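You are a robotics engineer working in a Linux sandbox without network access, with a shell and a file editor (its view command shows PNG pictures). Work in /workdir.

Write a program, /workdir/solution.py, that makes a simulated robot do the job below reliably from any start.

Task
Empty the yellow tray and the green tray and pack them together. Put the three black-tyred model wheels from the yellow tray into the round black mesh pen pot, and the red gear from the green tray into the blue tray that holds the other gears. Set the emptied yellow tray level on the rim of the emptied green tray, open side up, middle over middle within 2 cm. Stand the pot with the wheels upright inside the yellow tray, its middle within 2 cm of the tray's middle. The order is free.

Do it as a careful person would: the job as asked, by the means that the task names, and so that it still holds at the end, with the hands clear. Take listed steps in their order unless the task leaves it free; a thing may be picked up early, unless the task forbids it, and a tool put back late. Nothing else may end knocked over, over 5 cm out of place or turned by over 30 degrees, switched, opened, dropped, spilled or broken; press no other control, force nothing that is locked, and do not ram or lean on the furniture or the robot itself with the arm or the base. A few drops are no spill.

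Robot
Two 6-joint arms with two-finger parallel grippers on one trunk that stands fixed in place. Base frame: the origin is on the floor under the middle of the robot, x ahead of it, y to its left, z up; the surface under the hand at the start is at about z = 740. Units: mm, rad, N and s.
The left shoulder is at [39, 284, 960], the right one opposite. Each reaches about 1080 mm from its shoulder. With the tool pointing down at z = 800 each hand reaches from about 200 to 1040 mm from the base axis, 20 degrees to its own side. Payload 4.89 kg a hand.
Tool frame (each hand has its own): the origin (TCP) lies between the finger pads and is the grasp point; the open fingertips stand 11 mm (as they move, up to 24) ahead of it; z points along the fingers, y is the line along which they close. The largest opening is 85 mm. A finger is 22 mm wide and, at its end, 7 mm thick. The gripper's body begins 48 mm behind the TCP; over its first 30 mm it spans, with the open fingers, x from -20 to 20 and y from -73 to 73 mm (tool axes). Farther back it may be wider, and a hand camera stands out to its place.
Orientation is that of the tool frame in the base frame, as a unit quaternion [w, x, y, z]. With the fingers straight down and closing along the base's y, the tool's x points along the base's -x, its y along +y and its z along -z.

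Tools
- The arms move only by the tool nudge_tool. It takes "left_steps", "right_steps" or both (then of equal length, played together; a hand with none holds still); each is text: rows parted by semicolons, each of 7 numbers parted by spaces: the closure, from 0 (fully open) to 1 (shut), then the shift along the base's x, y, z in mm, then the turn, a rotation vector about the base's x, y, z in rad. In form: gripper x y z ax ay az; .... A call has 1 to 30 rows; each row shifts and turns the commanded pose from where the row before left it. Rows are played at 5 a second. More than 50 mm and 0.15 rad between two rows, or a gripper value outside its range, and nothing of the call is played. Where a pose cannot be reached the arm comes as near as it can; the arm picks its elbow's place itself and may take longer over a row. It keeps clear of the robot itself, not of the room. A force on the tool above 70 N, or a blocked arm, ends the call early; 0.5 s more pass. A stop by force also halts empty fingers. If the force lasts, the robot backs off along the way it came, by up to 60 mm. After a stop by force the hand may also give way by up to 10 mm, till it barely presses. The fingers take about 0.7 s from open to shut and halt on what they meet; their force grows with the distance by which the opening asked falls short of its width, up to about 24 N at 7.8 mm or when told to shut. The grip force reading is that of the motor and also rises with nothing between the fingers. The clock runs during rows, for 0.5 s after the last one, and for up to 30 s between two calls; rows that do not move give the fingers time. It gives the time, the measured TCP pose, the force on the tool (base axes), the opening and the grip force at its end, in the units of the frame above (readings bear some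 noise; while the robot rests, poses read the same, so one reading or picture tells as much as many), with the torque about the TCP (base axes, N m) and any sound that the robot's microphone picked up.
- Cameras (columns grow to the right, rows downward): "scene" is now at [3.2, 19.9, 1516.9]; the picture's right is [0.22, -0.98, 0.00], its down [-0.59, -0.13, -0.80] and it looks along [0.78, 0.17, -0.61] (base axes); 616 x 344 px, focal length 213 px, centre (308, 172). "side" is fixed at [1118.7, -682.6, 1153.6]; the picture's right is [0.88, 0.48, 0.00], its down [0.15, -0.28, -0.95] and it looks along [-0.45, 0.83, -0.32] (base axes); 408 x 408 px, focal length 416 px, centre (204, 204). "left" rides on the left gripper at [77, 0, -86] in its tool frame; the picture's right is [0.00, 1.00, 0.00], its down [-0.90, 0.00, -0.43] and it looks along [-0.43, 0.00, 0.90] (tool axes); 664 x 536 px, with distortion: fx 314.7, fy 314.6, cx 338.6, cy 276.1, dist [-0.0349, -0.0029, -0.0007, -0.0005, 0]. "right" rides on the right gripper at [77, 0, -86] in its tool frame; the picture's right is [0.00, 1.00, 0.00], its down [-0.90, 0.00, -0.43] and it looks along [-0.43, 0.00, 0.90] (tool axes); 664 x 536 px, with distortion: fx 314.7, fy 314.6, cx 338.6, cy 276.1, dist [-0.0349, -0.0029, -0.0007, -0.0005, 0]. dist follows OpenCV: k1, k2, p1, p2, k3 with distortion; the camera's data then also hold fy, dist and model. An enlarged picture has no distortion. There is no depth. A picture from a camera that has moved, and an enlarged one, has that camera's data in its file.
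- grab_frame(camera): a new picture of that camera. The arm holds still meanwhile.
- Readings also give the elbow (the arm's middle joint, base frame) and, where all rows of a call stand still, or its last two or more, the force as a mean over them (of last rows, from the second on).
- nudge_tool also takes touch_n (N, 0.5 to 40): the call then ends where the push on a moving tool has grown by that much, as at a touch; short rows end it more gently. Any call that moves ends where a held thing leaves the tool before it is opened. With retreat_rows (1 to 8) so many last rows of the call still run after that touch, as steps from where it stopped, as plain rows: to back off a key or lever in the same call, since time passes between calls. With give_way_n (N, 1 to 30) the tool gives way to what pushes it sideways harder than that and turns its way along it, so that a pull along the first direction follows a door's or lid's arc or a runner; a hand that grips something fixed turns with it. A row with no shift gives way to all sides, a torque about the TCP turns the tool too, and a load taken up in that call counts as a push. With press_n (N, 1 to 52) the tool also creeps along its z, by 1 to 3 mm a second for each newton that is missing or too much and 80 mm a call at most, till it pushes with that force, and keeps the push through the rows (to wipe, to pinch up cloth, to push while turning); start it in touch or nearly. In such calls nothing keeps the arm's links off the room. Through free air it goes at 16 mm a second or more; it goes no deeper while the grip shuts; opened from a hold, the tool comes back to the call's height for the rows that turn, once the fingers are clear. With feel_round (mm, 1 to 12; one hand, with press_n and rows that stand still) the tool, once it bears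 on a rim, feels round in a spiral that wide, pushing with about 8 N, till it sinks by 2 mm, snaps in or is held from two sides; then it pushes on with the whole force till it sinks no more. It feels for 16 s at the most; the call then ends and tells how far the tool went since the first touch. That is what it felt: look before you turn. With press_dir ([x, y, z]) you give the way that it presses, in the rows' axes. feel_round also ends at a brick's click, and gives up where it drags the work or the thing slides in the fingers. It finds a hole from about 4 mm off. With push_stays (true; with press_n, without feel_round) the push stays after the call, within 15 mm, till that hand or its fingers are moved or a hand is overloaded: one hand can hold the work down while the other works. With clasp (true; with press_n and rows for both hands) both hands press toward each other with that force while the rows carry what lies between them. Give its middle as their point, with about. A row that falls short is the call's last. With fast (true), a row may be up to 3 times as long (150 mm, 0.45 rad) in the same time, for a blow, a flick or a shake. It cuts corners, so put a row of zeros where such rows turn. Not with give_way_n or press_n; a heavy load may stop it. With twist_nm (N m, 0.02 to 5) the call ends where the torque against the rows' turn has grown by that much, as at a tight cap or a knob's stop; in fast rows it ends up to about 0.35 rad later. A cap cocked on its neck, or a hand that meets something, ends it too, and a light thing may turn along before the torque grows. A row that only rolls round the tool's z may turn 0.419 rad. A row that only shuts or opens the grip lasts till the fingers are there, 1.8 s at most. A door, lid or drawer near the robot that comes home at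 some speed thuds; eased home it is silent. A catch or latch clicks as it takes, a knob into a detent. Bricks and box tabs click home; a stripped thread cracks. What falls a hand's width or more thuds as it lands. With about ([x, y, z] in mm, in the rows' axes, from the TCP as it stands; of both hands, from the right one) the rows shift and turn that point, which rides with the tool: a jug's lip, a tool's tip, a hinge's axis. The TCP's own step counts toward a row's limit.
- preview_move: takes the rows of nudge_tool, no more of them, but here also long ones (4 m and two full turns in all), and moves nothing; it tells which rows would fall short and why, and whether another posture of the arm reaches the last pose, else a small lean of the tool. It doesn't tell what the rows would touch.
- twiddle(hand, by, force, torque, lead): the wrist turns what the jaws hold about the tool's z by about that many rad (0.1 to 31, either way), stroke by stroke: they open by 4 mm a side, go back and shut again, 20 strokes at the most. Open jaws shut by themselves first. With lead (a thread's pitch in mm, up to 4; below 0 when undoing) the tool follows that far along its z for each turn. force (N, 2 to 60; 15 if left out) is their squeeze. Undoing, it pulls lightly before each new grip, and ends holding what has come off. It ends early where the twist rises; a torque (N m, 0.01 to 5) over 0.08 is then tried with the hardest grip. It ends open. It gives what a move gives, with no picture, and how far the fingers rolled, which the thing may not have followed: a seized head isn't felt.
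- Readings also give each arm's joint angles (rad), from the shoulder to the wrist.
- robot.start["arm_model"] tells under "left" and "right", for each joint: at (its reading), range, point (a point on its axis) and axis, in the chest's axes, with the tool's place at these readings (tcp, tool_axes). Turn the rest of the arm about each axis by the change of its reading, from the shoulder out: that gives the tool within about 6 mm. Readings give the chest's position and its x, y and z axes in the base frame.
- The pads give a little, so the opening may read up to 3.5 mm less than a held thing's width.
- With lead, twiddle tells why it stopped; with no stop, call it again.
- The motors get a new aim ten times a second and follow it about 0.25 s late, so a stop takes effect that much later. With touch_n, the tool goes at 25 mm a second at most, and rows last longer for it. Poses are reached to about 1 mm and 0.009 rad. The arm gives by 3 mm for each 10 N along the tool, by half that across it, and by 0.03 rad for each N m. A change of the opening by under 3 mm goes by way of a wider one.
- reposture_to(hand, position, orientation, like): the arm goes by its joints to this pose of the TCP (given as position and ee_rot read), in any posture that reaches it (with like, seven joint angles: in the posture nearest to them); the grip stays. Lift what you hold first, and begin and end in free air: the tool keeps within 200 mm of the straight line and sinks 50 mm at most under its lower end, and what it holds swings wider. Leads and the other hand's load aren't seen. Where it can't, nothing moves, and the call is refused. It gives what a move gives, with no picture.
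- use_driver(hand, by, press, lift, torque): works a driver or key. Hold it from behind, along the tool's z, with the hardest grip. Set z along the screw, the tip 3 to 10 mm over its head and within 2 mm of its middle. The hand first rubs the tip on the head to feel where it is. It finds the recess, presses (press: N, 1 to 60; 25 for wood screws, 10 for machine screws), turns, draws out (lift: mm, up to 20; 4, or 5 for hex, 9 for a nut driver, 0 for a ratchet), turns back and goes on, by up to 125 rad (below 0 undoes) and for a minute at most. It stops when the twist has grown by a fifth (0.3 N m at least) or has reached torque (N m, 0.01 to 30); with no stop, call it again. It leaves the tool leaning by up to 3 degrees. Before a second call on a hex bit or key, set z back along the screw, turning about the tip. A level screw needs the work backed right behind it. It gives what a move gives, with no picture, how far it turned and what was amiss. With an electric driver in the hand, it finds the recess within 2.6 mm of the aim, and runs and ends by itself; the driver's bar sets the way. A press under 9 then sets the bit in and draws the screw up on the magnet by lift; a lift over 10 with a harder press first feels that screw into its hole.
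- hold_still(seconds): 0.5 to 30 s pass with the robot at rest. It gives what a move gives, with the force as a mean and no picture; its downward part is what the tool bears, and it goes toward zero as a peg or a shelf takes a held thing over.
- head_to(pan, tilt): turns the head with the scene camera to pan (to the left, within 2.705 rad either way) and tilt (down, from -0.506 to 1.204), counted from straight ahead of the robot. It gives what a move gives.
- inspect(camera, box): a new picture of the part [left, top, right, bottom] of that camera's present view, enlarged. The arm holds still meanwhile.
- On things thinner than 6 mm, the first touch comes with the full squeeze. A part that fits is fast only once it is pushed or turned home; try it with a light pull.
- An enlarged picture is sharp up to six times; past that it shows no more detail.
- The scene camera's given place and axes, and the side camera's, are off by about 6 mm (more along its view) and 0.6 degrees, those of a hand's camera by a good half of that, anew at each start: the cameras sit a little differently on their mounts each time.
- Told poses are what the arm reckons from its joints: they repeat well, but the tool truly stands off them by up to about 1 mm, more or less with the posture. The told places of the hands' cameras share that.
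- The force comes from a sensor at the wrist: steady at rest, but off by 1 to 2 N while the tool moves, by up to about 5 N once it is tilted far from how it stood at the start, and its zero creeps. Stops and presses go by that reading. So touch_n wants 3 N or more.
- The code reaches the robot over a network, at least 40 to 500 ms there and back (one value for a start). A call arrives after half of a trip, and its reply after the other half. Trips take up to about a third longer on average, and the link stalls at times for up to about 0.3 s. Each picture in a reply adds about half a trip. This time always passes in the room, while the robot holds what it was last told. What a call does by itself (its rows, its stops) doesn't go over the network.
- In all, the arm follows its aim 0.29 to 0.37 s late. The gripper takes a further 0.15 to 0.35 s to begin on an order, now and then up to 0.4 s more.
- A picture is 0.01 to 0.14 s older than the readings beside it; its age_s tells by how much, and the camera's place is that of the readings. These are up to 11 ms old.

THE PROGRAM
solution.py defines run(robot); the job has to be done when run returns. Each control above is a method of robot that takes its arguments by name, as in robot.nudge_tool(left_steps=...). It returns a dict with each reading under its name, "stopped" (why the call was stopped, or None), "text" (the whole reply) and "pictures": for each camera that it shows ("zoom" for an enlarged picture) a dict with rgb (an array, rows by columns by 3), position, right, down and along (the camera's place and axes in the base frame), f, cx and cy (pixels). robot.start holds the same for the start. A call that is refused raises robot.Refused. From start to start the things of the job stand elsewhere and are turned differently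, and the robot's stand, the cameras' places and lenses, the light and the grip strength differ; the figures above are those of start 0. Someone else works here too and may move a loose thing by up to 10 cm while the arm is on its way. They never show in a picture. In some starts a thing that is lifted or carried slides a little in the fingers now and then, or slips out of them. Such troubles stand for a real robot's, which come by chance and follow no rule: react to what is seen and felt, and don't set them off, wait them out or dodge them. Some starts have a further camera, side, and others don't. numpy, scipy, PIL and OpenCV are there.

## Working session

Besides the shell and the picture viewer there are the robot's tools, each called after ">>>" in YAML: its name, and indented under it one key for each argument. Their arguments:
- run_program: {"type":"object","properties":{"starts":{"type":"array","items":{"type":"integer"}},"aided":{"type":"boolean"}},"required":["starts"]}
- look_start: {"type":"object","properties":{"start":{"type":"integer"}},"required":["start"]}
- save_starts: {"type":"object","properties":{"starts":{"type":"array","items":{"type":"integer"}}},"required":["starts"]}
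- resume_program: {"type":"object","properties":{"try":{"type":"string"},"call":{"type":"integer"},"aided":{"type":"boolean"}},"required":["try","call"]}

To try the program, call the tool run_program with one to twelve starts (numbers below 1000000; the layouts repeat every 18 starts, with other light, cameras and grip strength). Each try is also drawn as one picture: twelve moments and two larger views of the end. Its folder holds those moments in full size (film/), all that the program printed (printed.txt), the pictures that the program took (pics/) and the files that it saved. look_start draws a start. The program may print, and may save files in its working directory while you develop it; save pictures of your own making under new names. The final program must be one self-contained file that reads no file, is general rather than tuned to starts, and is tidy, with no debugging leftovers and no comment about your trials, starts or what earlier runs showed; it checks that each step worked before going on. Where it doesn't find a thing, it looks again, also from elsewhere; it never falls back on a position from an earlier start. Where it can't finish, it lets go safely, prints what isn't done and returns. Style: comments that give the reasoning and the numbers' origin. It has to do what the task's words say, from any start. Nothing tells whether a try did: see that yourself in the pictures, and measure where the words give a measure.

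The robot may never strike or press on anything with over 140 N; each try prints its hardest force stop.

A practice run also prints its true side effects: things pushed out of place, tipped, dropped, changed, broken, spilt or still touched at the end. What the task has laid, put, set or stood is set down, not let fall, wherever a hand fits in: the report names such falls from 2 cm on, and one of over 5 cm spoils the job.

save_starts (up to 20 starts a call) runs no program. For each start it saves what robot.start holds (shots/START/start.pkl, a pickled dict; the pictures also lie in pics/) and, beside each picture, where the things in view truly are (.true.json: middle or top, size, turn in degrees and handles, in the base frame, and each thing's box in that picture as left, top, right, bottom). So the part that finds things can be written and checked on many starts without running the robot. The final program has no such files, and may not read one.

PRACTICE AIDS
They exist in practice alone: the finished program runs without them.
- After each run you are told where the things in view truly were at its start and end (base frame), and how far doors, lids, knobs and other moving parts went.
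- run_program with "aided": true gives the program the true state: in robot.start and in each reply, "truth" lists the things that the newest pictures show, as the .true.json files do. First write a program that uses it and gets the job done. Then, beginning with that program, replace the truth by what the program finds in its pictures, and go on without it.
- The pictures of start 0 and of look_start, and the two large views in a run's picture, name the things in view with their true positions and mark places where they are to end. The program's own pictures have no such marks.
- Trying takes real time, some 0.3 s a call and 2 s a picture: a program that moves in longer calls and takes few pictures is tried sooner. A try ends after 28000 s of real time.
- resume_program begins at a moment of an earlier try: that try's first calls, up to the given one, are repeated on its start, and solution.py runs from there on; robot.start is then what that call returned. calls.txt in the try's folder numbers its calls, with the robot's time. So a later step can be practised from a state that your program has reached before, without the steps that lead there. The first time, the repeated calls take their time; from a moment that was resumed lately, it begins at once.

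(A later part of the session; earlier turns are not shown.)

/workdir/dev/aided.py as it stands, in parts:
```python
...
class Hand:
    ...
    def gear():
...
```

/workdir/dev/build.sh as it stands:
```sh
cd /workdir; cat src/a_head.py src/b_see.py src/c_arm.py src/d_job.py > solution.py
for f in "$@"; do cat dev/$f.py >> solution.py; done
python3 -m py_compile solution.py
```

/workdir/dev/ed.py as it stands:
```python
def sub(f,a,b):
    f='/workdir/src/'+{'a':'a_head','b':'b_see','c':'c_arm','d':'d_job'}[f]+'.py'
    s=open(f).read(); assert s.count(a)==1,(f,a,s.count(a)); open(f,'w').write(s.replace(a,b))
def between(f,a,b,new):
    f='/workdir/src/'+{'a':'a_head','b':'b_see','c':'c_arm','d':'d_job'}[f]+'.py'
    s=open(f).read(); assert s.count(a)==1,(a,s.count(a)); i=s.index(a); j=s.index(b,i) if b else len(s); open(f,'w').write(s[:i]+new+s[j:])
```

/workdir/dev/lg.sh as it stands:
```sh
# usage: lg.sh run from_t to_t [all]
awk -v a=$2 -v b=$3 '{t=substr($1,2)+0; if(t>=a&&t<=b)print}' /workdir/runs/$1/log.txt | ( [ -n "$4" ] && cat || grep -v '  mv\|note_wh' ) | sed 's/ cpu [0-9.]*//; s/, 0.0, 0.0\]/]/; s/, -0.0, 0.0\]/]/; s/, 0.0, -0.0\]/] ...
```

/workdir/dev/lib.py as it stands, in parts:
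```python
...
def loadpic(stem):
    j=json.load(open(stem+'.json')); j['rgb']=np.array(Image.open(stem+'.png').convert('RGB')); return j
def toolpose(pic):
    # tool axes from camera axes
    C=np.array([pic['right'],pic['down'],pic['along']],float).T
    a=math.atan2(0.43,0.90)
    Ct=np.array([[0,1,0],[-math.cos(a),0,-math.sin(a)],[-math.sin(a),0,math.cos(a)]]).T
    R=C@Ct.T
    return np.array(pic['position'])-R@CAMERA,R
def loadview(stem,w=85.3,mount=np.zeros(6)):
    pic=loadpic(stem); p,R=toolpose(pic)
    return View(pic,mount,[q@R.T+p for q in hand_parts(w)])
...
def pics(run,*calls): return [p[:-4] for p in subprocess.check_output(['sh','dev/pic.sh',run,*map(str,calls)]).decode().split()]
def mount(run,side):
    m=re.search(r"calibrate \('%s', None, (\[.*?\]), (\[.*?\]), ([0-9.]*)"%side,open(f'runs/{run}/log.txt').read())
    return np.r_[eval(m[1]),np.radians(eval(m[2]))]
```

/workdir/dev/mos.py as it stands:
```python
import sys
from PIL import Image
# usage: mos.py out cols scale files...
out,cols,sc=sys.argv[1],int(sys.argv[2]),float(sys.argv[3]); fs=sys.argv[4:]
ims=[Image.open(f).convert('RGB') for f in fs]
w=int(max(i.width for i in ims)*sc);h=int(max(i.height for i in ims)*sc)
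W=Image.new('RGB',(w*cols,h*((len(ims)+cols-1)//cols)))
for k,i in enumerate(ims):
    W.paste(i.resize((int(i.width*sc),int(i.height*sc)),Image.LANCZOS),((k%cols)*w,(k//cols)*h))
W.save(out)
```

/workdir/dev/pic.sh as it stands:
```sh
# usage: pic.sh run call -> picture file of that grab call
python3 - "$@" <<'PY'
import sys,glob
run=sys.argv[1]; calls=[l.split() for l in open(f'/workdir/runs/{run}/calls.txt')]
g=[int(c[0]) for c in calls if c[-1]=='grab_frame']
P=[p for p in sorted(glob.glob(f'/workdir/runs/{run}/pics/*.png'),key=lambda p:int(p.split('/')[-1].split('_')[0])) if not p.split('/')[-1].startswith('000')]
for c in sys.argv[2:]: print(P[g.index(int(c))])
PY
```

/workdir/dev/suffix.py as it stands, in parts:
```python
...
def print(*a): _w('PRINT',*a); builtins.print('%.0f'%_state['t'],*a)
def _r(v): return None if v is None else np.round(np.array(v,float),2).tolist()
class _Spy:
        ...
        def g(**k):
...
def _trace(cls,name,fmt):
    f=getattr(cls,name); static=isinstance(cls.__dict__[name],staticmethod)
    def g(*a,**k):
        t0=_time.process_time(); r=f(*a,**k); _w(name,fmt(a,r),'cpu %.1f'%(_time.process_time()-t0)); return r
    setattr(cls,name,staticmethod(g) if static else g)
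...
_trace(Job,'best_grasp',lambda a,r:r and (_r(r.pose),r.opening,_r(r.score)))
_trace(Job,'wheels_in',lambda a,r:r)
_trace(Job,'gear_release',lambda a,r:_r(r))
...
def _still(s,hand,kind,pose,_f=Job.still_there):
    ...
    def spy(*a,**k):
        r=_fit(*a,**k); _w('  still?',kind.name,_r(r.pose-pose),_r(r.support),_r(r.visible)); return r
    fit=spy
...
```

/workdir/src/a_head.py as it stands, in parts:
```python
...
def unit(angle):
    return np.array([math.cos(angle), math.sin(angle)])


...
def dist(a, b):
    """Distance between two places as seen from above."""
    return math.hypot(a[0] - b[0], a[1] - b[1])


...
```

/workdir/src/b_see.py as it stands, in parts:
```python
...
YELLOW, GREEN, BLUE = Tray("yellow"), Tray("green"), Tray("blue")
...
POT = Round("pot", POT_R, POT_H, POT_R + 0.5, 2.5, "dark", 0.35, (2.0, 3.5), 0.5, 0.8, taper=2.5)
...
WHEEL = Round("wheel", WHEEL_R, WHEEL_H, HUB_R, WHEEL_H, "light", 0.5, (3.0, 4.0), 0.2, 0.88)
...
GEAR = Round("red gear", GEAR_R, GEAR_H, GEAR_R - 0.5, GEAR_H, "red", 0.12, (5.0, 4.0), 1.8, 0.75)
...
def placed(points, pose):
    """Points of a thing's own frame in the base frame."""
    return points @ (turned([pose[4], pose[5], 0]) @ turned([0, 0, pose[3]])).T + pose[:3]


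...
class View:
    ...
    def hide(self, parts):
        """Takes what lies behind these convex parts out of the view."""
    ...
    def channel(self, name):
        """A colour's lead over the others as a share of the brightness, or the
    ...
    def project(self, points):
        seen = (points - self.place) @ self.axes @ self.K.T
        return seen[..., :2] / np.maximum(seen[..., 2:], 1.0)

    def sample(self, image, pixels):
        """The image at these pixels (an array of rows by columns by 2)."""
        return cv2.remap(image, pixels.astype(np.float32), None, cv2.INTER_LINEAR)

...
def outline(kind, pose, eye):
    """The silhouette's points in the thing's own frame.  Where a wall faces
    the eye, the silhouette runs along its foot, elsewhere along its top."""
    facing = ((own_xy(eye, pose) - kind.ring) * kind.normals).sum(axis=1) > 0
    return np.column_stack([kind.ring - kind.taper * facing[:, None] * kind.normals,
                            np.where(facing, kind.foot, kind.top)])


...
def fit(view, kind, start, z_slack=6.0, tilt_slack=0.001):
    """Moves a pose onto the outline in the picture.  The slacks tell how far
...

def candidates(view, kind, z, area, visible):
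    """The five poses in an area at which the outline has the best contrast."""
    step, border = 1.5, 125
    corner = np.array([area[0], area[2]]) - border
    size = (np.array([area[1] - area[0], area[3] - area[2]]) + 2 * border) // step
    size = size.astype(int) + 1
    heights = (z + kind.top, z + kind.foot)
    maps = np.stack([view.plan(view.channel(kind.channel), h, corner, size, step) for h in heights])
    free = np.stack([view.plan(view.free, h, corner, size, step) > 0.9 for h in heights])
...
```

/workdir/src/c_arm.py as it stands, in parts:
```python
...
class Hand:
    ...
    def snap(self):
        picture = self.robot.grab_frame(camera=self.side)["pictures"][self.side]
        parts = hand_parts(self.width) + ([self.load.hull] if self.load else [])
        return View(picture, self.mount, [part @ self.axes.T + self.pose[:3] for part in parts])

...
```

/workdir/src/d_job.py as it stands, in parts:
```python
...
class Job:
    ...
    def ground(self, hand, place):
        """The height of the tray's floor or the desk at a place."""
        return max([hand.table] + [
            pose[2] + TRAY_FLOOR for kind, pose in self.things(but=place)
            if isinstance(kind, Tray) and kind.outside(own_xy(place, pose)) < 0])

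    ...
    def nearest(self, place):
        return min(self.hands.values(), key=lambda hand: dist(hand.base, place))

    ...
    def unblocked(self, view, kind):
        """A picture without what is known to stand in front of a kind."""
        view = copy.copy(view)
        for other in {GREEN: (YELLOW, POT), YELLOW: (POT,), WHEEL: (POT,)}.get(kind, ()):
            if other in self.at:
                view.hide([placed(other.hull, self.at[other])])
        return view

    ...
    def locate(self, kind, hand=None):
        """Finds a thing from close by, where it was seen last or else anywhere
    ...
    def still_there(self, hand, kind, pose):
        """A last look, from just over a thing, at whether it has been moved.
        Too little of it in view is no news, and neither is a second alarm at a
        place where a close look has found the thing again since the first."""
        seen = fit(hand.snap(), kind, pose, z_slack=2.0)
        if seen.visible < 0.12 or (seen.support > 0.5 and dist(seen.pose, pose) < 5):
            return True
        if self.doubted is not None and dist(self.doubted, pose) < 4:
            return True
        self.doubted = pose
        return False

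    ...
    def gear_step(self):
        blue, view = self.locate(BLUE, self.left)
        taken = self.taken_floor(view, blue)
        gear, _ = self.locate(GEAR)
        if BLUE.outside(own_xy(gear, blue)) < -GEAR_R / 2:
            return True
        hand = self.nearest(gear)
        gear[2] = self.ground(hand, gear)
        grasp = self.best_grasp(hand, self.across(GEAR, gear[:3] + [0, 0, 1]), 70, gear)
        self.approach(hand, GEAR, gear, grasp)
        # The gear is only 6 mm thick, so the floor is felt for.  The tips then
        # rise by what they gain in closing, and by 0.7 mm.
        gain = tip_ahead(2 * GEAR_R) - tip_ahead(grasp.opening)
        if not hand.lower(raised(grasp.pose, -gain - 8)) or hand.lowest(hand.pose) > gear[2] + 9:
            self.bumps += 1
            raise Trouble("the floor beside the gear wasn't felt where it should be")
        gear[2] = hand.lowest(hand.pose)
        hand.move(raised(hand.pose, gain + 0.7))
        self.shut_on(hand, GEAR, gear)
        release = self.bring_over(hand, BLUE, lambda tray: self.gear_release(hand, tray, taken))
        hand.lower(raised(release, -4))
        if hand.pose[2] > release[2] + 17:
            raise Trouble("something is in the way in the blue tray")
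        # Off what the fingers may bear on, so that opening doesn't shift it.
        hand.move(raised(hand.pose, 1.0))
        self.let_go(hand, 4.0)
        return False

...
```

```bash
cd /workdir && cat > /tmp/t.py <<'EOF'
exec(open('/workdir/dev/lib.py').read())
def sharp(view,kind,pose):
    points=outline(kind,pose,view.place); n=np.pad(kind.normals,((0,0),(0,1)))
    pixels=view.project(placed(np.stack([points-kind.probes[0]*n,points+kind.probes[1]*n]),pose))
    inside,outside=view.sample(view.channel(kind.channel),pixels)
    ok=view.sample(view.free,pixels).min(axis=0)>0.9
    return np.clip((inside-outside)[ok]/kind.contrast,-1,1).mean() if ok.any() else 0
K={'pot':POT,'wheel':WHEEL,'red gear':GEAR,'yellow tray':YELLOW,'green tray':GREEN,'blue tray':BLUE}
for run in ('012_start1','012_start2','012_start3','012_start4'):
    L=open(f'runs/{run}/log.txt').read().split('\n'); last={}; w=85
    for l in L:
        m=re.match(r"\[\d+ #(\d+)\] close_look \('(\w+)', '([\w ]+)', (\[.*\])\)",l)
        if m: last[m[3]]=np.array(eval(m[4]))
        m=re.match(r"\[\d+ #(\d+)\]   mv (\w+) .* w ([0-9.]+)",l)
        if m: side,w=m[2],float(m[3])
        m=re.match(r"\[\d+ #(\d+)\]   still\? (pot) .*\] (.*)",l)
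        if m:
            kind=K[m[2]]
            p=pics(run,m[1])[0]; v=loadview(p,w,mount(run,side)); P=last[m[2]]
            if w>40 and kind is POT:
                t,R=toolpose(loadpic(p)); v.hide([WHEEL.hull+[P[0],P[1],t[2]-26]])
            f=fit(v,kind,P,z_slack=2); out=[]
            for d in (8,12,20,40,70):
                S=[]
                for a in np.arange(12)*math.pi/6:
                    Q=P+np.r_[d*unit(a),0,0,0,0]; g=fit(v,kind,Q,z_slack=2); S.append(1.5 if g.visible<0.12 else sharp(v,kind,g.pose) if dist(g.pose,Q)<5 else 0)
                out.append(max(S))
            print(run,m[1],round(w),m[2],'|',round(dist(f.pose,P),1),np.round(f[1:],2),round(sharp(v,kind,f.pose),2),np.round(out,2))
EOF
export OMP_NUM_THREADS=1; python3 /tmp/t.py; cat dev/evalsee.py
```

```text
012_start1 120 56 pot | 0.2 [1.   0.53] 0.92 [0.46 0.42 0.28 0.15 0.16]
012_start1 133 56 pot | 0.7 [0.97 0.47] 1.0 [0.76 0.65 0.38 0.15 0.16]
012_start1 146 54 pot | 0.9 [0.93 0.42] 1.0 [0.   0.19 0.34 0.23 0.31]
012_start2 60 55 pot | 0.3 [0.86 0.51] 1.0 [0.41 0.45 0.28 0.18 0.1 ]
012_start2 73 56 pot | 0.2 [0.91 0.47] 1.0 [0.32 0.29 0.19 0.1  0.19]
012_start2 86 55 pot | 0.8 [0.91 0.47] 1.0 [0.78 0.63 0.4  0.2  0.12]
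012_start3 60 56 pot | 0.5 [0.95 0.53] 1.0 [0.5  0.41 0.18 0.14 0.05]
012_start3 73 55 pot | 0.2 [0.94 0.44] 1.0 [0.75 0.54 0.34 0.18 0.14]
012_start3 86 54 pot | 0.6 [0.74 0.38] 1.0 [0.   0.39 0.26 0.14 0.14]
012_start3 120 24 pot | 0.1 [0.88 0.71] 1.0 [0.06 0.28 0.25 0.57 0.24]
012_start3 133 24 pot | 0.6 [0.96 0.69] 1.0 [0.32 0.47 0.29 0.27 0.15]
012_start3 147 24 pot | 0.5 [0.88 0.72] 1.0 [0.3  0.33 0.28 0.21 0.14]
012_start4 60 56 pot | 0.5 [0.87 0.53] 0.82 [0.62 0.62 0.35 0.29 0.14]
012_start4 74 56 pot | 0.5 [0.89 0.49] 0.97 [0.56 0.55 0.2  0.18 0.16]
012_start4 87 56 pot | 0.9 [0.85 0.46] 0.81 [0.83 0.68 0.44 0.27 0.16]
012_start4 122 24 pot | 1.1 [0.82 0.71] 1.0 [0.23 0.21 0.26 0.4  0.11]
exec(open('/workdir/dev/lib.py').read())
import collections
from multiprocessing import Pool
def one(a):
    tag,v,T=a; out=[]
    for kind in KK:
        z=744 if kind in (WHEEL,GEAR) else 740
        levels=[z]+([780] if kind is YELLOW else [784] if kind is POT else [])
        F=[settled(v,kind,p,levels) for p in search(v,kind,levels)]
        tt=[p for k,p in T if k.name==kind.name and (kind is not GEAR or p[0]<850)]
        for i,f in enumerate(F):
            r=fit(v,kind,f)
            near=[t for t in tt if dist(f,t)<18]
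            if not near: out.append(('FALSE',tag,kind.name,i,f[:4].round(0).tolist(),round(r.support,2),round(r.visible,2)))
            else: out.append(('ok',kind.name,r.support,f[2]-z,r.pose[2]-z))
        for t in tt:
            if not any(dist(f,t)<18 for f in F):
                f=fit(v,kind,t)
                if f.visible>0.6: out.append(('MISS',tag,kind.name,t[:3].tolist(),round(f.support,2),round(f.visible,2),looks_right(v,kind,f.pose)))
    return out
KK=[dict(y=YELLOW,g=GREEN,b=BLUE,p=POT,w=WHEEL,r=GEAR)[c] for c in sys.argv[1]]
A=((tag+str(i),v,T) for tag,V,T in itertools.chain(datasets(),shots()) for i,v in enumerate(V))
cv2.setNumThreads(0)
R=[r for a in A for r in one(a)]
for r in R:
    if r[0]!='ok': print(*r)
for k in KK:
    a=np.array([r[2:] for r in R if r[0]=='ok' and r[1]==k.name]); print(k.name,len(a),'support',np.percentile(a[:,0],[0,5,25,50]).round(2),'dz',np.percentile(a[:,1],[0,100]).round(1),np.percentile(a[:,2],[0,5,50,95,100]).round(1))
```

```bash
cd /workdir && cat > /tmp/e.py <<'EOF'
exec(open('dev/ed.py').read())
sub('b','''def candidates(view''','''def clarity(view, kind, pose):
    """The mean contrast across the outline, 1 at the most.  A mesh has edges
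    everywhere, but they run both ways and so come to about 0."""
    points, normals = outline(kind, pose, view.place), np.pad(kind.normals, ((0, 0), (0, 1)))
    probes = np.stack([points - kind.probes[0] * normals, points + kind.probes[1] * normals])
    pixels = view.project(placed(probes, pose))
    inside, outside = view.sample(view.channel(kind.channel), pixels)
    free = view.sample(view.free, pixels).min(axis=0) > 0.9
    return np.clip((inside - outside)[free] / kind.contrast, -1, 1).sum() / max(free.sum(), 1)


def candidates(view''')
sub('d','''        seen = fit(hand.snap(), kind, pose, z_slack=2.0)
        if seen.visible < 0.12 or (seen.support > 0.5 and dist(seen.pose, pose) < 5):
            return True
''','''        view = self.unblocked(hand.snap(), kind)
        seen = fit(view, kind, pose, z_slack=2.0)
        if seen.visible < 0.12 or (dist(seen.pose, pose) < 4
                                   and min(seen.support, clarity(view, kind, seen.pose)) > 0.65):
            return True
''')
sub('d','''        hand = self.nearest(gear)
        gear[2] = self.ground(hand, gear)
''','''        hand = self.nearest(gear)
        self.locate(GREEN, hand)
        gear[2] = self.ground(hand, gear)
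''')
s=open('dev/suffix.py').read()
s=s.replace("_r(r.support),_r(r.visible)); return r","_r(r.support),_r(r.visible),'clar',_r(clarity(a[0],kind,r.pose))); return r")
s=s.replace("_trace(Job,'wheels_in'","_trace(Job,'centred_on_green',lambda a,r:(r,_r(a[0].at.get(GREEN))))\n_trace(Job,'wheels_in'")
open('dev/suffix.py','w').write(s)
EOF
python3 /tmp/e.py; sh dev/build.sh suffix
```

```text
(no output)
```

>>> run_program:
  starts: [1,2,5,6,7,8]
  aided: true

```text
start 1: the program ran to its end; ended at 360 s after 176 calls; force stops 0; side effects: none; picture: runs/013_start1/film.png
truly, at the start (base frame, mm): model wheel middle [766.0, 100.0, 755.0], turned -52.0 degrees; pen pot middle [770.0, -338.0, 789.0], turned 109.0 degrees; model wheel middle [714.0, 40.0, 755.0], turned -58.0 degrees; model wheel middle [766.0, -20.0, 755.0], turned -62.0 degrees; thirty-six-tooth gear middle [740.0, 300.0, 747.0], turned -90.0 degrees; gears tray top [969.0, 128.0, 743.0], turned -49.0 degrees; wheels tray middle [740.0, 40.0, 760.0], turned -90.0 degrees; spare gears tray middle [740.0, 300.0, 760.0], turned -90.0 degrees; wheels tray top [740.0, 40.0, 743.0], turned -90.0 degrees
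truly, at the end (base frame, mm): model wheel middle [734.0, 336.0, 821.0], turned -50.0 degrees; pen pot middle [738.0, 331.0, 833.0], turned 109.0 degrees; model wheel middle [738.0, 331.0, 799.0], turned -62.0 degrees; model wheel middle [734.0, 335.0, 843.0], turned -63.0 degrees; thirty-six-tooth gear middle [1014.0, 103.0, 747.0], turned -100.0 degrees; gears tray top [969.0, 128.0, 743.0], turned -49.0 degrees; wheels tray middle [738.0, 331.0, 800.0], turned -98.0 degrees; spare gears tray middle [738.0, 332.0, 760.0], turned -83.0 degrees; wheels tray top [738.0, 331.0, 783.0], turned -98.0 degrees
truly, parts that move: charger lid turns from 0 (shut) to 110 (open) degrees: -0 at the start, -0 to -0 on the way, -0 at the end; top drawer slides from 0 (shut) to 380 (open) mm: 0 at the start, 0 to 0 on the way, 0 at the end; generator crank turns from 0 (shut) to 360 (open) degrees: -0 at the start, -0 to -0 on the way, -0 at the end; middle drawer slides from 0 (shut) to 380 (open) mm: 0 at the start, 0 to 0 on the way, 0 at the end; generator pinion turns from 0 (shut) to 360 (open) degrees: 0 at the start, 0 to 0 on the way, 0 at the end; kitchen scale tare button slides from 0 (shut) to 2 (open) mm: -0 at the start, -0 to -0 on the way, -0 at the end; disc tray slides from 0 (shut) to 140 (open) mm: 0 at the start, 0 to 0 on the way, 0 at the end; eject button slides from 0 (shut) to 2 (open) mm: -0 at the start, -0 to -0 on the way, -0 at the end
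360 Done.

start 2: the program ran to its end; ended at 401 s after 155 calls; force stops 0; side effects: none; picture: runs/013_start2/film.png
truly, at the start (base frame, mm): model wheel middle [716.0, 50.0, 755.0], turned -52.0 degrees; pen pot middle [700.0, -318.0, 789.0], turned -67.0 degrees; model wheel middle [664.0, -10.0, 755.0], turned -58.0 degrees; model wheel middle [716.0, -70.0, 755.0], turned -62.0 degrees; thirty-six-tooth gear middle [690.0, 250.0, 747.0], turned -90.0 degrees; gears tray top [948.0, -95.0, 743.0], turned 151.0 degrees; wheels tray middle [690.0, -10.0, 760.0], turned -90.0 degrees; spare gears tray middle [690.0, 250.0, 760.0], turned -90.0 degrees; wheels tray top [690.0, -10.0, 743.0], turned -90.0 degrees; nine-hole beam middle [860.0, -260.0, 745.0], turned -28.0 degrees; generator crank middle [963.0, -500.0, 823.0], turned to -0.0 degrees (shut 0.0, open 360.0); generator pinion middle [973.0, -535.0, 840.0], turned to 0.0 degrees (shut 0.0, open 360.0)
truly, at the end (base frame, mm): model wheel middle [686.0, 247.0, 843.0], turned -49.0 degrees; pen pot middle [689.0, 251.0, 833.0], turned -64.0 degrees; model wheel middle [690.0, 252.0, 799.0], turned -60.0 degrees; model wheel middle [687.0, 256.0, 821.0], turned -64.0 degrees; thirty-six-tooth gear middle [896.0, -85.0, 747.0], turned -108.0 degrees; gears tray top [948.0, -95.0, 743.0], turned 151.0 degrees; wheels tray middle [691.0, 250.0, 800.0], turned -105.0 degrees; spare gears tray middle [690.0, 250.0, 760.0], turned -90.0 degrees; wheels tray top [691.0, 250.0, 783.0], turned -105.0 degrees; main mouse middle [716.0, 624.0, 761.0], turned -48.0 degrees; programming lead plug middle [832.0, 669.0, 968.0], turned -90.0 degrees; hard mouse pad middle [687.0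, 643.0, 741.0], turned -87.0 degrees
truly, parts that move: generator crank turns from 0 (shut) to 360 (open) degrees: -0 at the start, -0 to -0 on the way, -0 at the end; generator pinion turns from 0 (shut) to 360 (open) degrees: 0 at the start, 0 to 0 on the way, 0 at the end; top drawer slides from 0 (shut) to 380 (open) mm: 0 at the start, 0 to 0 on the way, 0 at the end
400 Done.

start 5: the program ran to its end; ended at 350 s after 155 calls; force stops 0; side effects: none; picture: runs/013_start5/film.png
truly, at the start (base frame, mm): model wheel middle [716.0, 100.0, 755.0], turned -52.0 degrees; pen pot middle [695.0, -261.0, 789.0], turned -56.0 degrees; model wheel middle [664.0, 40.0, 755.0], turned -58.0 degrees; model wheel middle [716.0, -20.0, 755.0], turned -62.0 degrees; thirty-six-tooth gear middle [690.0, 300.0, 747.0], turned -90.0 degrees; gears tray top [943.0, -12.0, 743.0], turned -8.0 degrees; wheels tray middle [690.0, 40.0, 760.0], turned -90.0 degrees; spare gears tray middle [690.0, 300.0, 760.0], turned -90.0 degrees; wheels tray top [690.0, 40.0, 743.0], turned -90.0 degrees; nine-hole beam middle [860.0, -210.0, 745.0], turned -28.0 degrees
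truly, at the end (base frame, mm): model wheel middle [688.0, 298.0, 843.0], turned -54.0 degrees; pen pot middle [689.0, 300.0, 833.0], turned -59.0 degrees; model wheel middle [689.0, 298.0, 799.0], turned -64.0 degrees; model wheel middle [689.0, 299.0, 821.0], turned -60.0 degrees; thirty-six-tooth gear middle [978.0, -11.0, 753.0], turned 42.0 degrees; gears tray top [943.0, -12.0, 743.0], turned -8.0 degrees; wheels tray middle [691.0, 300.0, 800.0], turned -75.0 degrees; spare gears tray middle [691.0, 300.0, 760.0], turned -90.0 degrees; wheels tray top [691.0, 300.0, 783.0], turned -75.0 degrees
truly, parts that move: generator crank turns from 0 (shut) to 360 (open) degrees: -0 at the start, -0 to -0 on the way, -0 at the end; top drawer slides from 0 (shut) to 380 (open) mm: 0 at the start, 0 to 0 on the way, 0 at the end; generator pinion turns from 0 (shut) to 360 (open) degrees: 0 at the start, 0 to 0 on the way, 0 at the end
350 Done.

start 6: the program ran to its end; ended at 321 s after 155 calls; force stops 0; side effects: none; picture: runs/013_start6/film.png
truly, at the start (base frame, mm): model wheel middle [716.0, 50.0, 755.0], turned -52.0 degrees; pen pot middle [823.0, -381.0, 789.0], turned 161.0 degrees; model wheel middle [664.0, -10.0, 755.0], turned -58.0 degrees; model wheel middle [716.0, -70.0, 755.0], turned -62.0 degrees; thirty-six-tooth gear middle [690.0, 250.0, 747.0], turned -90.0 degrees; gears tray top [881.0, -91.0, 743.0], turned -7.0 degrees; wheels tray middle [690.0, -10.0, 760.0], turned -90.0 degrees; spare gears tray middle [690.0, 250.0, 760.0], turned -90.0 degrees; wheels tray top [690.0, -10.0, 743.0], turned -90.0 degrees; forty-tooth gear middle [819.0, -114.0, 747.0], turned -43.0 degrees; nine-hole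 beam middle [860.0, -260.0, 745.0], turned -28.0 degrees; fifteen-hole beam middle [878.0, 334.0, 749.0], turned -88.0 degrees; memory stick middle [834.0, 434.0, 744.0], turned -70.0 degrees; twenty-tooth gear middle [826.0, -54.0, 747.0], turned -28.0 degrees
truly, at the end (base frame, mm): model wheel middle [691.0, 249.0, 843.0], turned -51.0 degrees; pen pot middle [691.0, 248.0, 833.0], turned 160.0 degrees; model wheel middle [691.0, 250.0, 799.0], turned -63.0 degrees; model wheel middle [687.0, 249.0, 821.0], turned -62.0 degrees; thirty-six-tooth gear middle [933.0, -81.0, 747.0], turned -88.0 degrees; gears tray top [881.0, -91.0, 743.0], turned -7.0 degrees; wheels tray middle [692.0, 249.0, 800.0], turned -75.0 degrees; spare gears tray middle [690.0, 250.0, 760.0], turned -90.0 degrees; wheels tray top [692.0, 249.0, 783.0], turned -75.0 degrees; main mouse middle [716.0, 624.0, 761.0], turned -48.0 degrees; hard mouse pad middle [687.0, 643.0, 741.0], turned -87.0 degrees
truly, parts that move: generator crank turns from 0 (shut) to 360 (open) degrees: -0 at the start, -0 to -0 on the way, -0 at the end; top drawer slides from 0 (shut) to 380 (open) mm: 0 at the start, 0 to 0 on the way, 0 at the end; kitchen scale tare button slides from 0 (shut) to 2 (open) mm: -0 at the start, -0 to -0 on the way, -0 at the end; generator pinion turns from 0 (shut) to 360 (open) degrees: 0 at the start, 0 to 0 on the way, 0 at the end
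321 Done.

start 7: the program ran to its end; ended at 346 s after 155 calls; force stops 0; side effects: none; picture: runs/013_start7/film.png
truly, at the start (base frame, mm): model wheel middle [716.0, 50.0, 755.0], turned -52.0 degrees; pen pot middle [715.0, -339.0, 789.0], turned -139.0 degrees; model wheel middle [664.0, -10.0, 755.0], turned -58.0 degrees; model wheel middle [716.0, -70.0, 755.0], turned -62.0 degrees; thirty-six-tooth gear middle [690.0, 250.0, 747.0], turned -90.0 degrees; gears tray top [885.0, 114.0, 743.0], turned -6.0 degrees; wheels tray middle [690.0, -10.0, 760.0], turned -90.0 degrees; spare gears tray middle [690.0, 250.0, 760.0], turned -90.0 degrees; wheels tray top [690.0, -10.0, 743.0], turned -90.0 degrees; twenty-tooth gear middle [829.0, 150.0, 747.0], turned -27.0 degrees; forty-tooth gear middle [823.0, 90.0, 747.0], turned -42.0 degrees; nine-hole beam middle [860.0, -260.0, 745.0], turned -28.0 degrees
truly, at the end (base frame, mm): model wheel middle [682.0, 243.0, 843.0], turned -55.0 degrees; pen pot middle [688.0, 247.0, 833.0], turned -144.0 degrees; model wheel middle [688.0, 247.0, 799.0], turned -68.0 degrees; model wheel middle [694.0, 250.0, 821.0], turned -67.0 degrees; thirty-six-tooth gear middle [938.0, 124.0, 747.0], turned -98.0 degrees; gears tray top [885.0, 114.0, 743.0], turned -6.0 degrees; wheels tray middle [690.0, 249.0, 800.0], turned -105.0 degrees; spare gears tray middle [690.0, 250.0, 760.0], turned -90.0 degrees; wheels tray top [690.0, 249.0, 783.0], turned -105.0 degrees; main mouse middle [716.0, 624.0, 761.0], turned -48.0 degrees; hard mouse pad middle [687.0, 643.0, 741.0], turned -87.0 degrees
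truly, parts that move: charger lid turns from 0 (shut) to 110 (open) degrees: -0 at the start, -0 to -0 on the way, -0 at the end; generator crank turns from 0 (shut) to 360 (open) degrees: -0 at the start, -0 to -0 on the way, -0 at the end; top drawer slides from 0 (shut) to 380 (open) mm: 0 at the start, 0 to 0 on the way, 0 at the end; generator pinion turns from 0 (shut) to 360 (open) degrees: 0 at the start, 0 to 0 on the way, 0 at the end; kitchen scale tare button slides from 0 (shut) to 2 (open) mm: -0 at the start, -0 to -0 on the way, -0 at the end
346 Done.

start 8: the program ran to its end; ended at 368 s after 160 calls; force stops 0; side effects: none; picture: runs/013_start8/film.png
truly, at the start (base frame, mm): model wheel middle [816.0, 50.0, 755.0], turned -52.0 degrees; pen pot middle [935.0, -131.0, 789.0], turned -130.0 degrees; model wheel middle [764.0, -10.0, 755.0], turned -58.0 degrees; model wheel middle [816.0, -70.0, 755.0], turned -62.0 degrees; thirty-six-tooth gear middle [790.0, 250.0, 747.0], turned -90.0 degrees; gears tray top [1025.0, 67.0, 743.0], turned -143.0 degrees; wheels tray middle [790.0, -10.0, 760.0], turned -90.0 degrees; spare gears tray middle [790.0, 250.0, 760.0], turned -90.0 degrees; wheels tray top [790.0, -10.0, 743.0], turned -90.0 degrees
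truly, at the end (base frame, mm): model wheel middle [789.0, 242.0, 843.0], turned -35.0 degrees; pen pot middle [790.0, 250.0, 833.0], turned -133.0 degrees; model wheel middle [789.0, 249.0, 799.0], turned 135.0 degrees; model wheel middle [785.0, 256.0, 821.0], turned -50.0 degrees; thirty-six-tooth gear middle [996.0, 32.0, 750.0], turned -122.0 degrees; gears tray top [1025.0, 67.0, 743.0], turned -143.0 degrees; wheels tray middle [792.0, 250.0, 800.0], turned -105.0 degrees; spare gears tray middle [790.0, 251.0, 760.0], turned -90.0 degrees; wheels tray top [792.0, 250.0, 783.0], turned -105.0 degrees
truly, parts that move: charger lid turns from 0 (shut) to 110 (open) degrees: -0 at the start, -0 to -0 on the way, -0 at the end; eject button slides from 0 (shut) to 2 (open) mm: -0 at the start, -0 to -0 on the way, -0 at the end
368 Done.
```

```bash
cd /workdir; grep -h 'still?' runs/013_*/log.txt | awk '{print}' | sed 's/\[[0-9]* #[0-9]*\]   still? //' | python3 -c "
import sys,re,collections
D=collections.defaultdict(list)
for l in sys.stdin:
    m=re.match(r'([a-z ]+) (\[.*\]) (\S+) (\S+) clar (\S+)',l); d=eval(m[2]); D[m[1]].append((round((d[0]**2+d[1]**2)**.5,1),float(m[3]),float(m[4]),float(m[5])))
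for k,v in D.items(): print(k,v)
"; W=200 sh dev/lg.sh 013_start1 0 400
```

```text
red gear [(1.6, 1.0, 1.0, 1.0), (2.6, 1.0, 1.0, 1.0), (1.8, 1.0, 1.0, 1.0), (1.8, 1.0, 1.0, 1.0), (2.4, 1.0, 1.0, 0.99), (2.1, 1.0, 1.0, 1.0)]
blue tray [(1.0, 1.0, 0.48, 1.0), (0.6, 1.0, 0.66, 0.99), (0.5, 0.96, 0.43, 1.0), (1.5, 1.0, 0.51, 1.0), (0.7, 1.0, 0.49, 1.0), (0.8, 0.97, 0.77, 0.81)]
wheel [(0.3, 1.0, 1.0, 1.0), (0.6, 1.0, 1.0, 1.0), (0.7, 1.0, 1.0, 1.0), (0.2, 1.0, 1.0, 1.0), (0.6, 1.0, 1.0, 1.0), (0.0, 1.0, 1.0, 1.0), (0.4, 1.0, 1.0, 1.0), (0.3, 1.0, 1.0, 1.0), (0.8, 1.0, 1.0, 1.0), (0.3, 1.0, 1.0, 1.0), (0.8, 1.0, 1.0, 1.0), (0.5, 1.0, 1.0, 1.0), (0.9, 1.0, 1.0, 1.0), (0.2, 1.0, 1.0, 1.0), (1.0, 1.0, 1.0, 1.0), (0.3, 1.0, 1.0, 1.0), (0.1, 1.0, 1.0, 1.0), (0.4, 1.0, 1.0, 1.0)]
pot [(0.2, 0.95, 0.56, 0.95), (0.9, 0.94, 0.5, 1.0), (0.8, 0.88, 0.44, 1.0), (0.7, 0.96, 0.75, 1.0), (0.6, 0.88, 0.72, 1.0), (0.7, 0.81, 0.72, 0.96), (1.2, 0.86, 0.58, 1.0), (0.2, 0.92, 0.51, 1.0), (0.6, 0.81, 0.44, 1.0), (0.1, 0.92, 0.74, 1.0), (0.8, 0.95, 0.78, 1.0), (0.5, 1.0, 0.56, 0.96), (0.3, 0.92, 0.5, 1.0), (0.4, 0.95, 0.51, 0.99), (0.4, 0.89, 0.74, 0.99), (0.5, 0.96, 0.72, 1.0), (0.5, 0.98, 0.56, 1.0), (0.4, 0.92, 0.51, 1.0), (0.7, 0.81, 0.5, 1.0), (0.6, 0.91, 0.74, 1.0), (0.4, 0.91, 0.75, 0.97), (0.8, 0.98, 0.57, 0.78), (0.6, 0.92, 0.5, 0.96), (1.4, 0.91, 0.44, 0.98), (1.3, 0.91, 0.76, 0.92), (0.5, 0.91, 0.75, 1.0), (1.3, 0.92, 0.56, 1.0), (1.1, 0.76, 0.46, 0.99), (0.8, 0.58, 0.46, 1.0), (0.8, 0.71, 0.47, 1.0), (0.5, 0.94, 0.72, 1.0), (0.3, 0.94, 0.74, 1.0)]
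yellow tray [(0.4, 1.0, 0.68, 0.89), (0.8, 0.99, 0.63, 0.98), (0.8, 0.97, 0.61, 1.0), (0.8, 1.0, 0.66, 0.98), (0.7, 1.0, 0.64, 1.0), (0.5, 1.0, 0.68, 0.9), (0.6, 1.0, 0.58, 1.0), (0.9, 1.0, 0.66, 0.9), (0.3, 1.0, 0.6, 1.0), (0.6, 1.0, 0.7, 0.87), (0.6, 1.0, 0.63, 1.0), (0.2, 1.0, 0.64, 1.0), (0.1, 1.0, 0.62, 1.0)]
green tray [(5.6, 0.75, 0.3, 0.87), (1.3, 1.0, 0.33, 1.0), (0.7, 1.0, 0.35, 1.0), (0.7, 1.0, 0.32, 1.0), (0.2, 1.0, 0.32, 1.0), (0.5, 0.98, 0.34, 1.0), (0.3, 1.0, 0.34, 1.0)]
[2 #1]   TRUE [('model ', (714.0, 40.0, 755.0), 0, 0), ('model ', (766.0, -20.0, 755.0), 0, 0), ('model ', (766.0, 100.0, 755.0), 0, 0), ('pen po', (770.0, -338.0, 789.0), 0, 0), ('spare ', (740.0, 30
[10 #4]   TRUE [('gears ', (969.0, 128.0, 760.0), -49.0, 0), ('thirty', (985.0, 64.0, 747.0), 0, 0)]
[10 #5] close_look ('right', 'yellow tray', [743.76, 38.87, 740.0, 1.57])
[27 #13] calibrate ('right', None, [2.63, -2.92, -2.95], [0.05, -0.34, -0.06], 739.43)
[35 #16] close_look ('left', 'yellow tray', [737.62, 40.38, 740.0, 1.58])
[42 #20] close_look ('left', 'red gear', [738.35, 301.74, 744.0, 0.0])
[57 #28] calibrate ('left', None, [-2.84, 2.56, -3.64], [-0.22, 0.14, 0.56], 740.08)
[61 #30] close_look ('left', 'blue tray', [970.07, 127.12, 740.08, 2.28])
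[64 #32] close_look ('left', 'red gear', [741.04, 299.61, 744.08, 0.0])
[67 #34] close_look ('left', 'green tray', [740.63, 299.9, 740.08, 1.57])
[67 #34] best_grasp ([741.04, 299.61, 766.73], 58.0, 6.0)
[73 #36]   still? red gear [-1.61, 0.28, 2.04, -0.0] 1.0 1.0 clar 1.0
[82 #40]   TRUE [('thirty', (740.0, 299.0, 747.0), 0, 0)]
[82 #40] gear_release [1007.26, 103.94, 773.55, -0.17, 0.41]
[87 #41]   TRUE [('thirty', (1015.0, 103.0, 821.0), 0, 23)]
[87 #42]   still? blue tray [-0.13, 0.99, -0.19, 0.0] 1.0 0.48 clar 1.0
[92 #43]   TRUE [('thirty', (1015.0, 103.0, 757.0), 0, 23)]
[94 #44]   TRUE [('thirty', (985.0, 63.0, 747.0), 0, 0)]
[95 #45]   TRUE [('thirty', (1015.0, 103.0, 758.0), 0, 23)]
[96 #46]   TRUE [('thirty', (1014.0, 103.0, 747.0), 0, 0)]
[102 #49] close_look ('left', 'blue tray', [969.95, 126.98, 740.08, 2.28])
[106 #51] close_look ('left', 'red gear', [1014.59, 102.87, 744.08, 0.0])
[115 #54] close_look ('right', 'pot', [771.3, -336.82, 739.43, 0.0])
[115 #54] wheels_in 0
[118 #56] close_look ('right', 'yellow tray', [740.97, 41.58, 739.43, 1.57])
[118 #56] best_grasp ([715.24, 41.46, 771.24, 0.31, -0.0], 68.0, 5.97)
[122 #58]   still? wheel [0.33, -0.02, -1.98, -0.0] 1.0 1.0 clar 1.0
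[128 #60]   TRUE [('model ', (714.0, 41.0, 755.0), 0, 0), ('model ', (766.0, -19.0, 755.0), 0, 0), ('model ', (766.0, 101.0, 755.0), 0, 0), ('wheels', (740.0, 41.0, 760.0), -90.0, 0)]
[133 #61]   TRUE [('model ', (769.0, -338.0, 877.0), 0, 0)]
[133 #62]   still? pot [0.17, 0.14, 0.34, -0.0] 0.95 0.56 clar 0.95
[137 #63]   TRUE [('model ', (770.0, -338.0, 842.0), 0, 0)]
[138 #64]   TRUE [('model ', (770.0, -338.0, 755.0), 0, 0)]
[141 #67] close_look ('right', 'pot', [771.23, -337.02, 739.43, 0.0])
[141 #67] wheels_in 1
[145 #69] close_look ('right', 'yellow tray', [740.89, 42.18, 739.43, 1.57])
[145 #69] best_grasp ([762.22, 96.34, 771.24, 0.84, -0.0], 62.0, 1.74)
[150 #71]   still? wheel [0.42, 0.47, -1.83, 0.0] 1.0 1.0 clar 1.0
[156 #73]   TRUE [('model ', (767.0, 100.0, 755.0), 0, 0)]
[161 #74]   TRUE [('model ', (771.0, -338.0, 870.0), 0, 0)]
[161 #75]   still? pot [0.09, 0.88, 0.3, 0.0] 0.94 0.5 clar 1.0
[165 #76]   TRUE [('model ', (771.0, -338.0, 836.0), 0, 0)]
[166 #77]   TRUE [('model ', (765.0, -332.0, 777.0), 0, 0)]
[169 #80] close_look ('right', 'pot', [771.19, -336.81, 739.43, -0.0])
[169 #80] wheels_in 2
[173 #82] close_look ('right', 'yellow tray', [741.3, 41.15, 739.43, 1.57])
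[173 #82] best_grasp ([757.05, -7.38, 771.24, -0.84, -0.0], 68.0, 1.26)
[180 #84]   still? wheel [0.4, -0.58, -2.04, -0.0] 1.0 1.0 clar 1.0
[186 #86]   TRUE [('model ', (767.0, -18.0, 755.0), 0, 0), ('wheels', (741.0, 42.0, 760.0), -90.0, 0)]
[191 #87]   TRUE [('model ', (771.0, -338.0, 879.0), 0, 1)]
[191 #88]   still? pot [0.48, -0.66, 0.29, 0.0] 0.88 0.44 clar 1.0
[194 #89]   TRUE [('model ', (772.0, -336.0, 844.0), 0, 0)]
[196 #90]   TRUE [('model ', (765.0, -334.0, 799.0), 0, 0), ('model ', (766.0, -333.0, 777.0), 0, 0)]
[199 #93] close_look ('right', 'pot', [771.19, -336.8, 739.43, -0.0])
[199 #93] wheels_in 3
[202 #95] close_look ('right', 'yellow tray', [742.48, 43.4, 739.43, 1.58])
[212 #98] close_look ('left', 'yellow tray', [742.31, 41.68, 740.08, 1.57])
[215 #100] close_look ('left', 'green tray', [740.99, 300.25, 740.08, 1.57])
[215 #100] best_grasp ([678.81, 41.47, 777.22, -1.57, -0.0], 24, 5.76)
[220 #102]   still? yellow tray [0.11, -0.42, -0.41, -0.0] 1.0 0.68 clar 0.89
[225 #104]   TRUE [('wheels', (742.0, 42.0, 760.0), -90.0, 0)]
[229 #105]   TRUE [('spare ', (738.0, 332.0, 760.0), -83.0, 0), ('wheels', (802.0, 315.0, 826.0), -75.0, 0)]
[229 #106]   still? green tray [5.47, 0.95, -0.01, 0.18] 0.75 0.3 clar 0.87
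[231 #107]   TRUE [('wheels', (921.0, 317.0, 930.0), -79.0, 1)]
[234 #109]   TRUE [('wheels', (917.0, 357.0, 930.0), -77.0, 0)]
[234 #110] close_look ('left', 'green tray', [738.28, 331.79, 740.08, 1.7])
[236 #111]   TRUE [('wheels', (801.0, 322.0, 827.0), -98.0, 0)]
[236 #112]   still? green tray [1.21, -0.32] 1.0 0.33 clar 1.0
[239 #113]   TRUE [('wheels', (737.0, 331.0, 825.0), -98.0, 0)]
[241 #114]   TRUE [('wheels', (738.0, 331.0, 800.0), -98.0, 0)]
[247 #119] close_look ('left', 'yellow tray', [739.32, 331.65, 780.08, 1.44])
[254 #121] centred_on_green (True, [737.28, 331.18, 740.04, 1.69])
[260 #124] close_look ('right', 'pot', [771.63, -336.7, 739.43, -0.0])
[260 #124] best_grasp ([730.93, -333.36, 835.35, -1.31, 0.6], 24, 0.87)
[262 #126] close_look ('right', 'pot', [771.23, -336.85, 739.43, 0.0])
[262 #126] best_grasp ([738.24, -317.0, 839.56, 1.03, -0.0], 24, 5.73)
[265 #128]   still? pot [0.14, 0.64, -0.21, -0.0] 0.96 0.75 clar 1.0
[271 #130]   TRUE [('model ', (766.0, -332.0, 799.0), 0, 0), ('model ', (766.0, -331.0, 777.0), 0, 0), ('model ', (771.0, -335.0, 755.0), 0, 0), ('pen po', (770.0, -336.0, 789.0), 0, 0)]
[275 #131]   TRUE [('model ', (737.0, 47.0, 868.0), 0, 0), ('model ', (737.0, 48.0, 846.0), 0, 0), ('model ', (741.0, 43.0, 824.0), 0, 0), ('pen po', (742.0, 42.0, 858.0), 0, 0)]
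[281 #132]   TRUE [('model ', (738.0, 47.0, 799.0), 0, 0), ('model ', (738.0, 48.0, 777.0), 0, 0), ('model ', (742.0, 43.0, 755.0), 0, 0), ('pen po', (742.0, 43.0, 789.0), 0, 0)]
[293 #138] close_look ('left', 'pot', [742.79, 42.75, 740.08, -0.0])
[293 #138] best_grasp ([714.4, 68.75, 840.22, 0.83, -0.0], 24, 5.73)
[294 #140] close_look ('left', 'pot', [742.83, 42.76, 740.08, -0.0])
[294 #140] best_grasp ([714.44, 68.76, 840.22, 0.83, -0.0], 24, 5.73)
[297 #142]   still? pot [-0.56, -0.23, 0.96, 0.0] 0.88 0.72 clar 1.0
[302 #144]   TRUE [('model ', (737.0, 48.0, 799.0), 0, 0), ('model ', (737.0, 50.0, 777.0), 0, 0), ('model ', (741.0, 45.0, 755.0), 0, 0), ('pen po', (741.0, 44.0, 789.0), 0, 0)]
[306 #145]   TRUE [('model ', (762.0, 311.0, 908.0), 0, 0), ('model ', (762.0, 312.0, 886.0), 0, 0), ('model ', (766.0, 307.0, 864.0), 0, 0), ('pen po', (766.0, 307.0, 898.0), 0, 0)]
[306 #146]   still? yellow tray [-0.64, -0.55, -1.37, -0.0] 0.99 0.63 clar 0.98
[308 #147]   TRUE [('model ', (734.0, 337.0, 909.0), 0, 0), ('model ', (734.0, 339.0, 887.0), 0, 0), ('model ', (738.0, 334.0, 865.0), 0, 0), ('pen po', (738.0, 333.0, 899.0), 0, 0)]
[313 #148]   TRUE [('model ', (734.0, 338.0, 843.0), 0, 0), ('model ', (734.0, 339.0, 821.0), 0, 0), ('model ', (739.0, 334.0, 799.0), 0, 0), ('pen po', (739.0, 334.0, 833.0), 0, 0)]
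[314 #149]   TRUE [('model ', (738.0, 334.0, 799.0), 0, 0), ('pen po', (738.0, 334.0, 833.0), 0, 0)]
[320 #153] close_look ('left', 'pot', [759.37, 330.18, 787.12, 0.0, -0.03, -0.21])
[320 #153] best_grasp ([707.88, 345.46, 877.39, 1.23, -0.0], 24, 5.73)
[322 #155] close_look ('left', 'pot', [740.15, 333.39, 784.08, 0.0])
[322 #155] best_grasp ([703.87, 346.28, 884.22, 1.23, -0.0], 24, 5.73)
[325 #157]   still? pot [-0.53, -0.44, -0.89, 0.0] 0.81 0.72 clar 0.96
[330 #159]   TRUE [('model ', (735.0, 339.0, 821.0), 0, 0)]
[332 #160]   TRUE [('model ', (769.0, 324.0, 909.0), 0, 0), ('model ', (770.0, 325.0, 887.0), 0, 0), ('model ', (774.0, 320.0, 865.0), 0, 0), ('pen po', (774.0, 320.0, 899.0), 0, 0)]
[332 #161]   still? yellow tray [-0.44, -0.63, -0.6, -0.01] 0.97 0.61 clar 1.0
[334 #162]   TRUE [('model ', (733.0, 336.0, 909.0), 0, 1), ('model ', (733.0, 338.0, 887.0), 0, 1), ('model ', (737.0, 333.0, 865.0), 0, 1), ('pen po', (738.0, 332.0, 899.0), 0, 1)]
[340 #163]   TRUE [('model ', (734.0, 335.0, 843.0), 0, 0), ('model ', (734.0, 336.0, 821.0), 0, 0), ('model ', (738.0, 331.0, 799.0), 0, 0), ('pen po', (738.0, 331.0, 833.0), 0, 0)]
[346 #168] close_look ('left', 'pot', [739.07, 330.31, 784.08, 0.0])
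[348 #170] close_look ('left', 'yellow tray', [739.42, 330.88, 780.08, 1.44])
[352 #172] centred_on_green (True, [737.56, 331.0, 740.04, 1.69])
[355 #174] close_look ('left', 'pot', [739.2, 330.82, 784.08, -0.0])
[360 #176] PRINT Done.
```

```bash
cd /workdir && python3 dev/mos.py dev/m.png 2 1 $(sh dev/pic.sh 013_start1 106 112 153 155)
```

```text
(no output)
```

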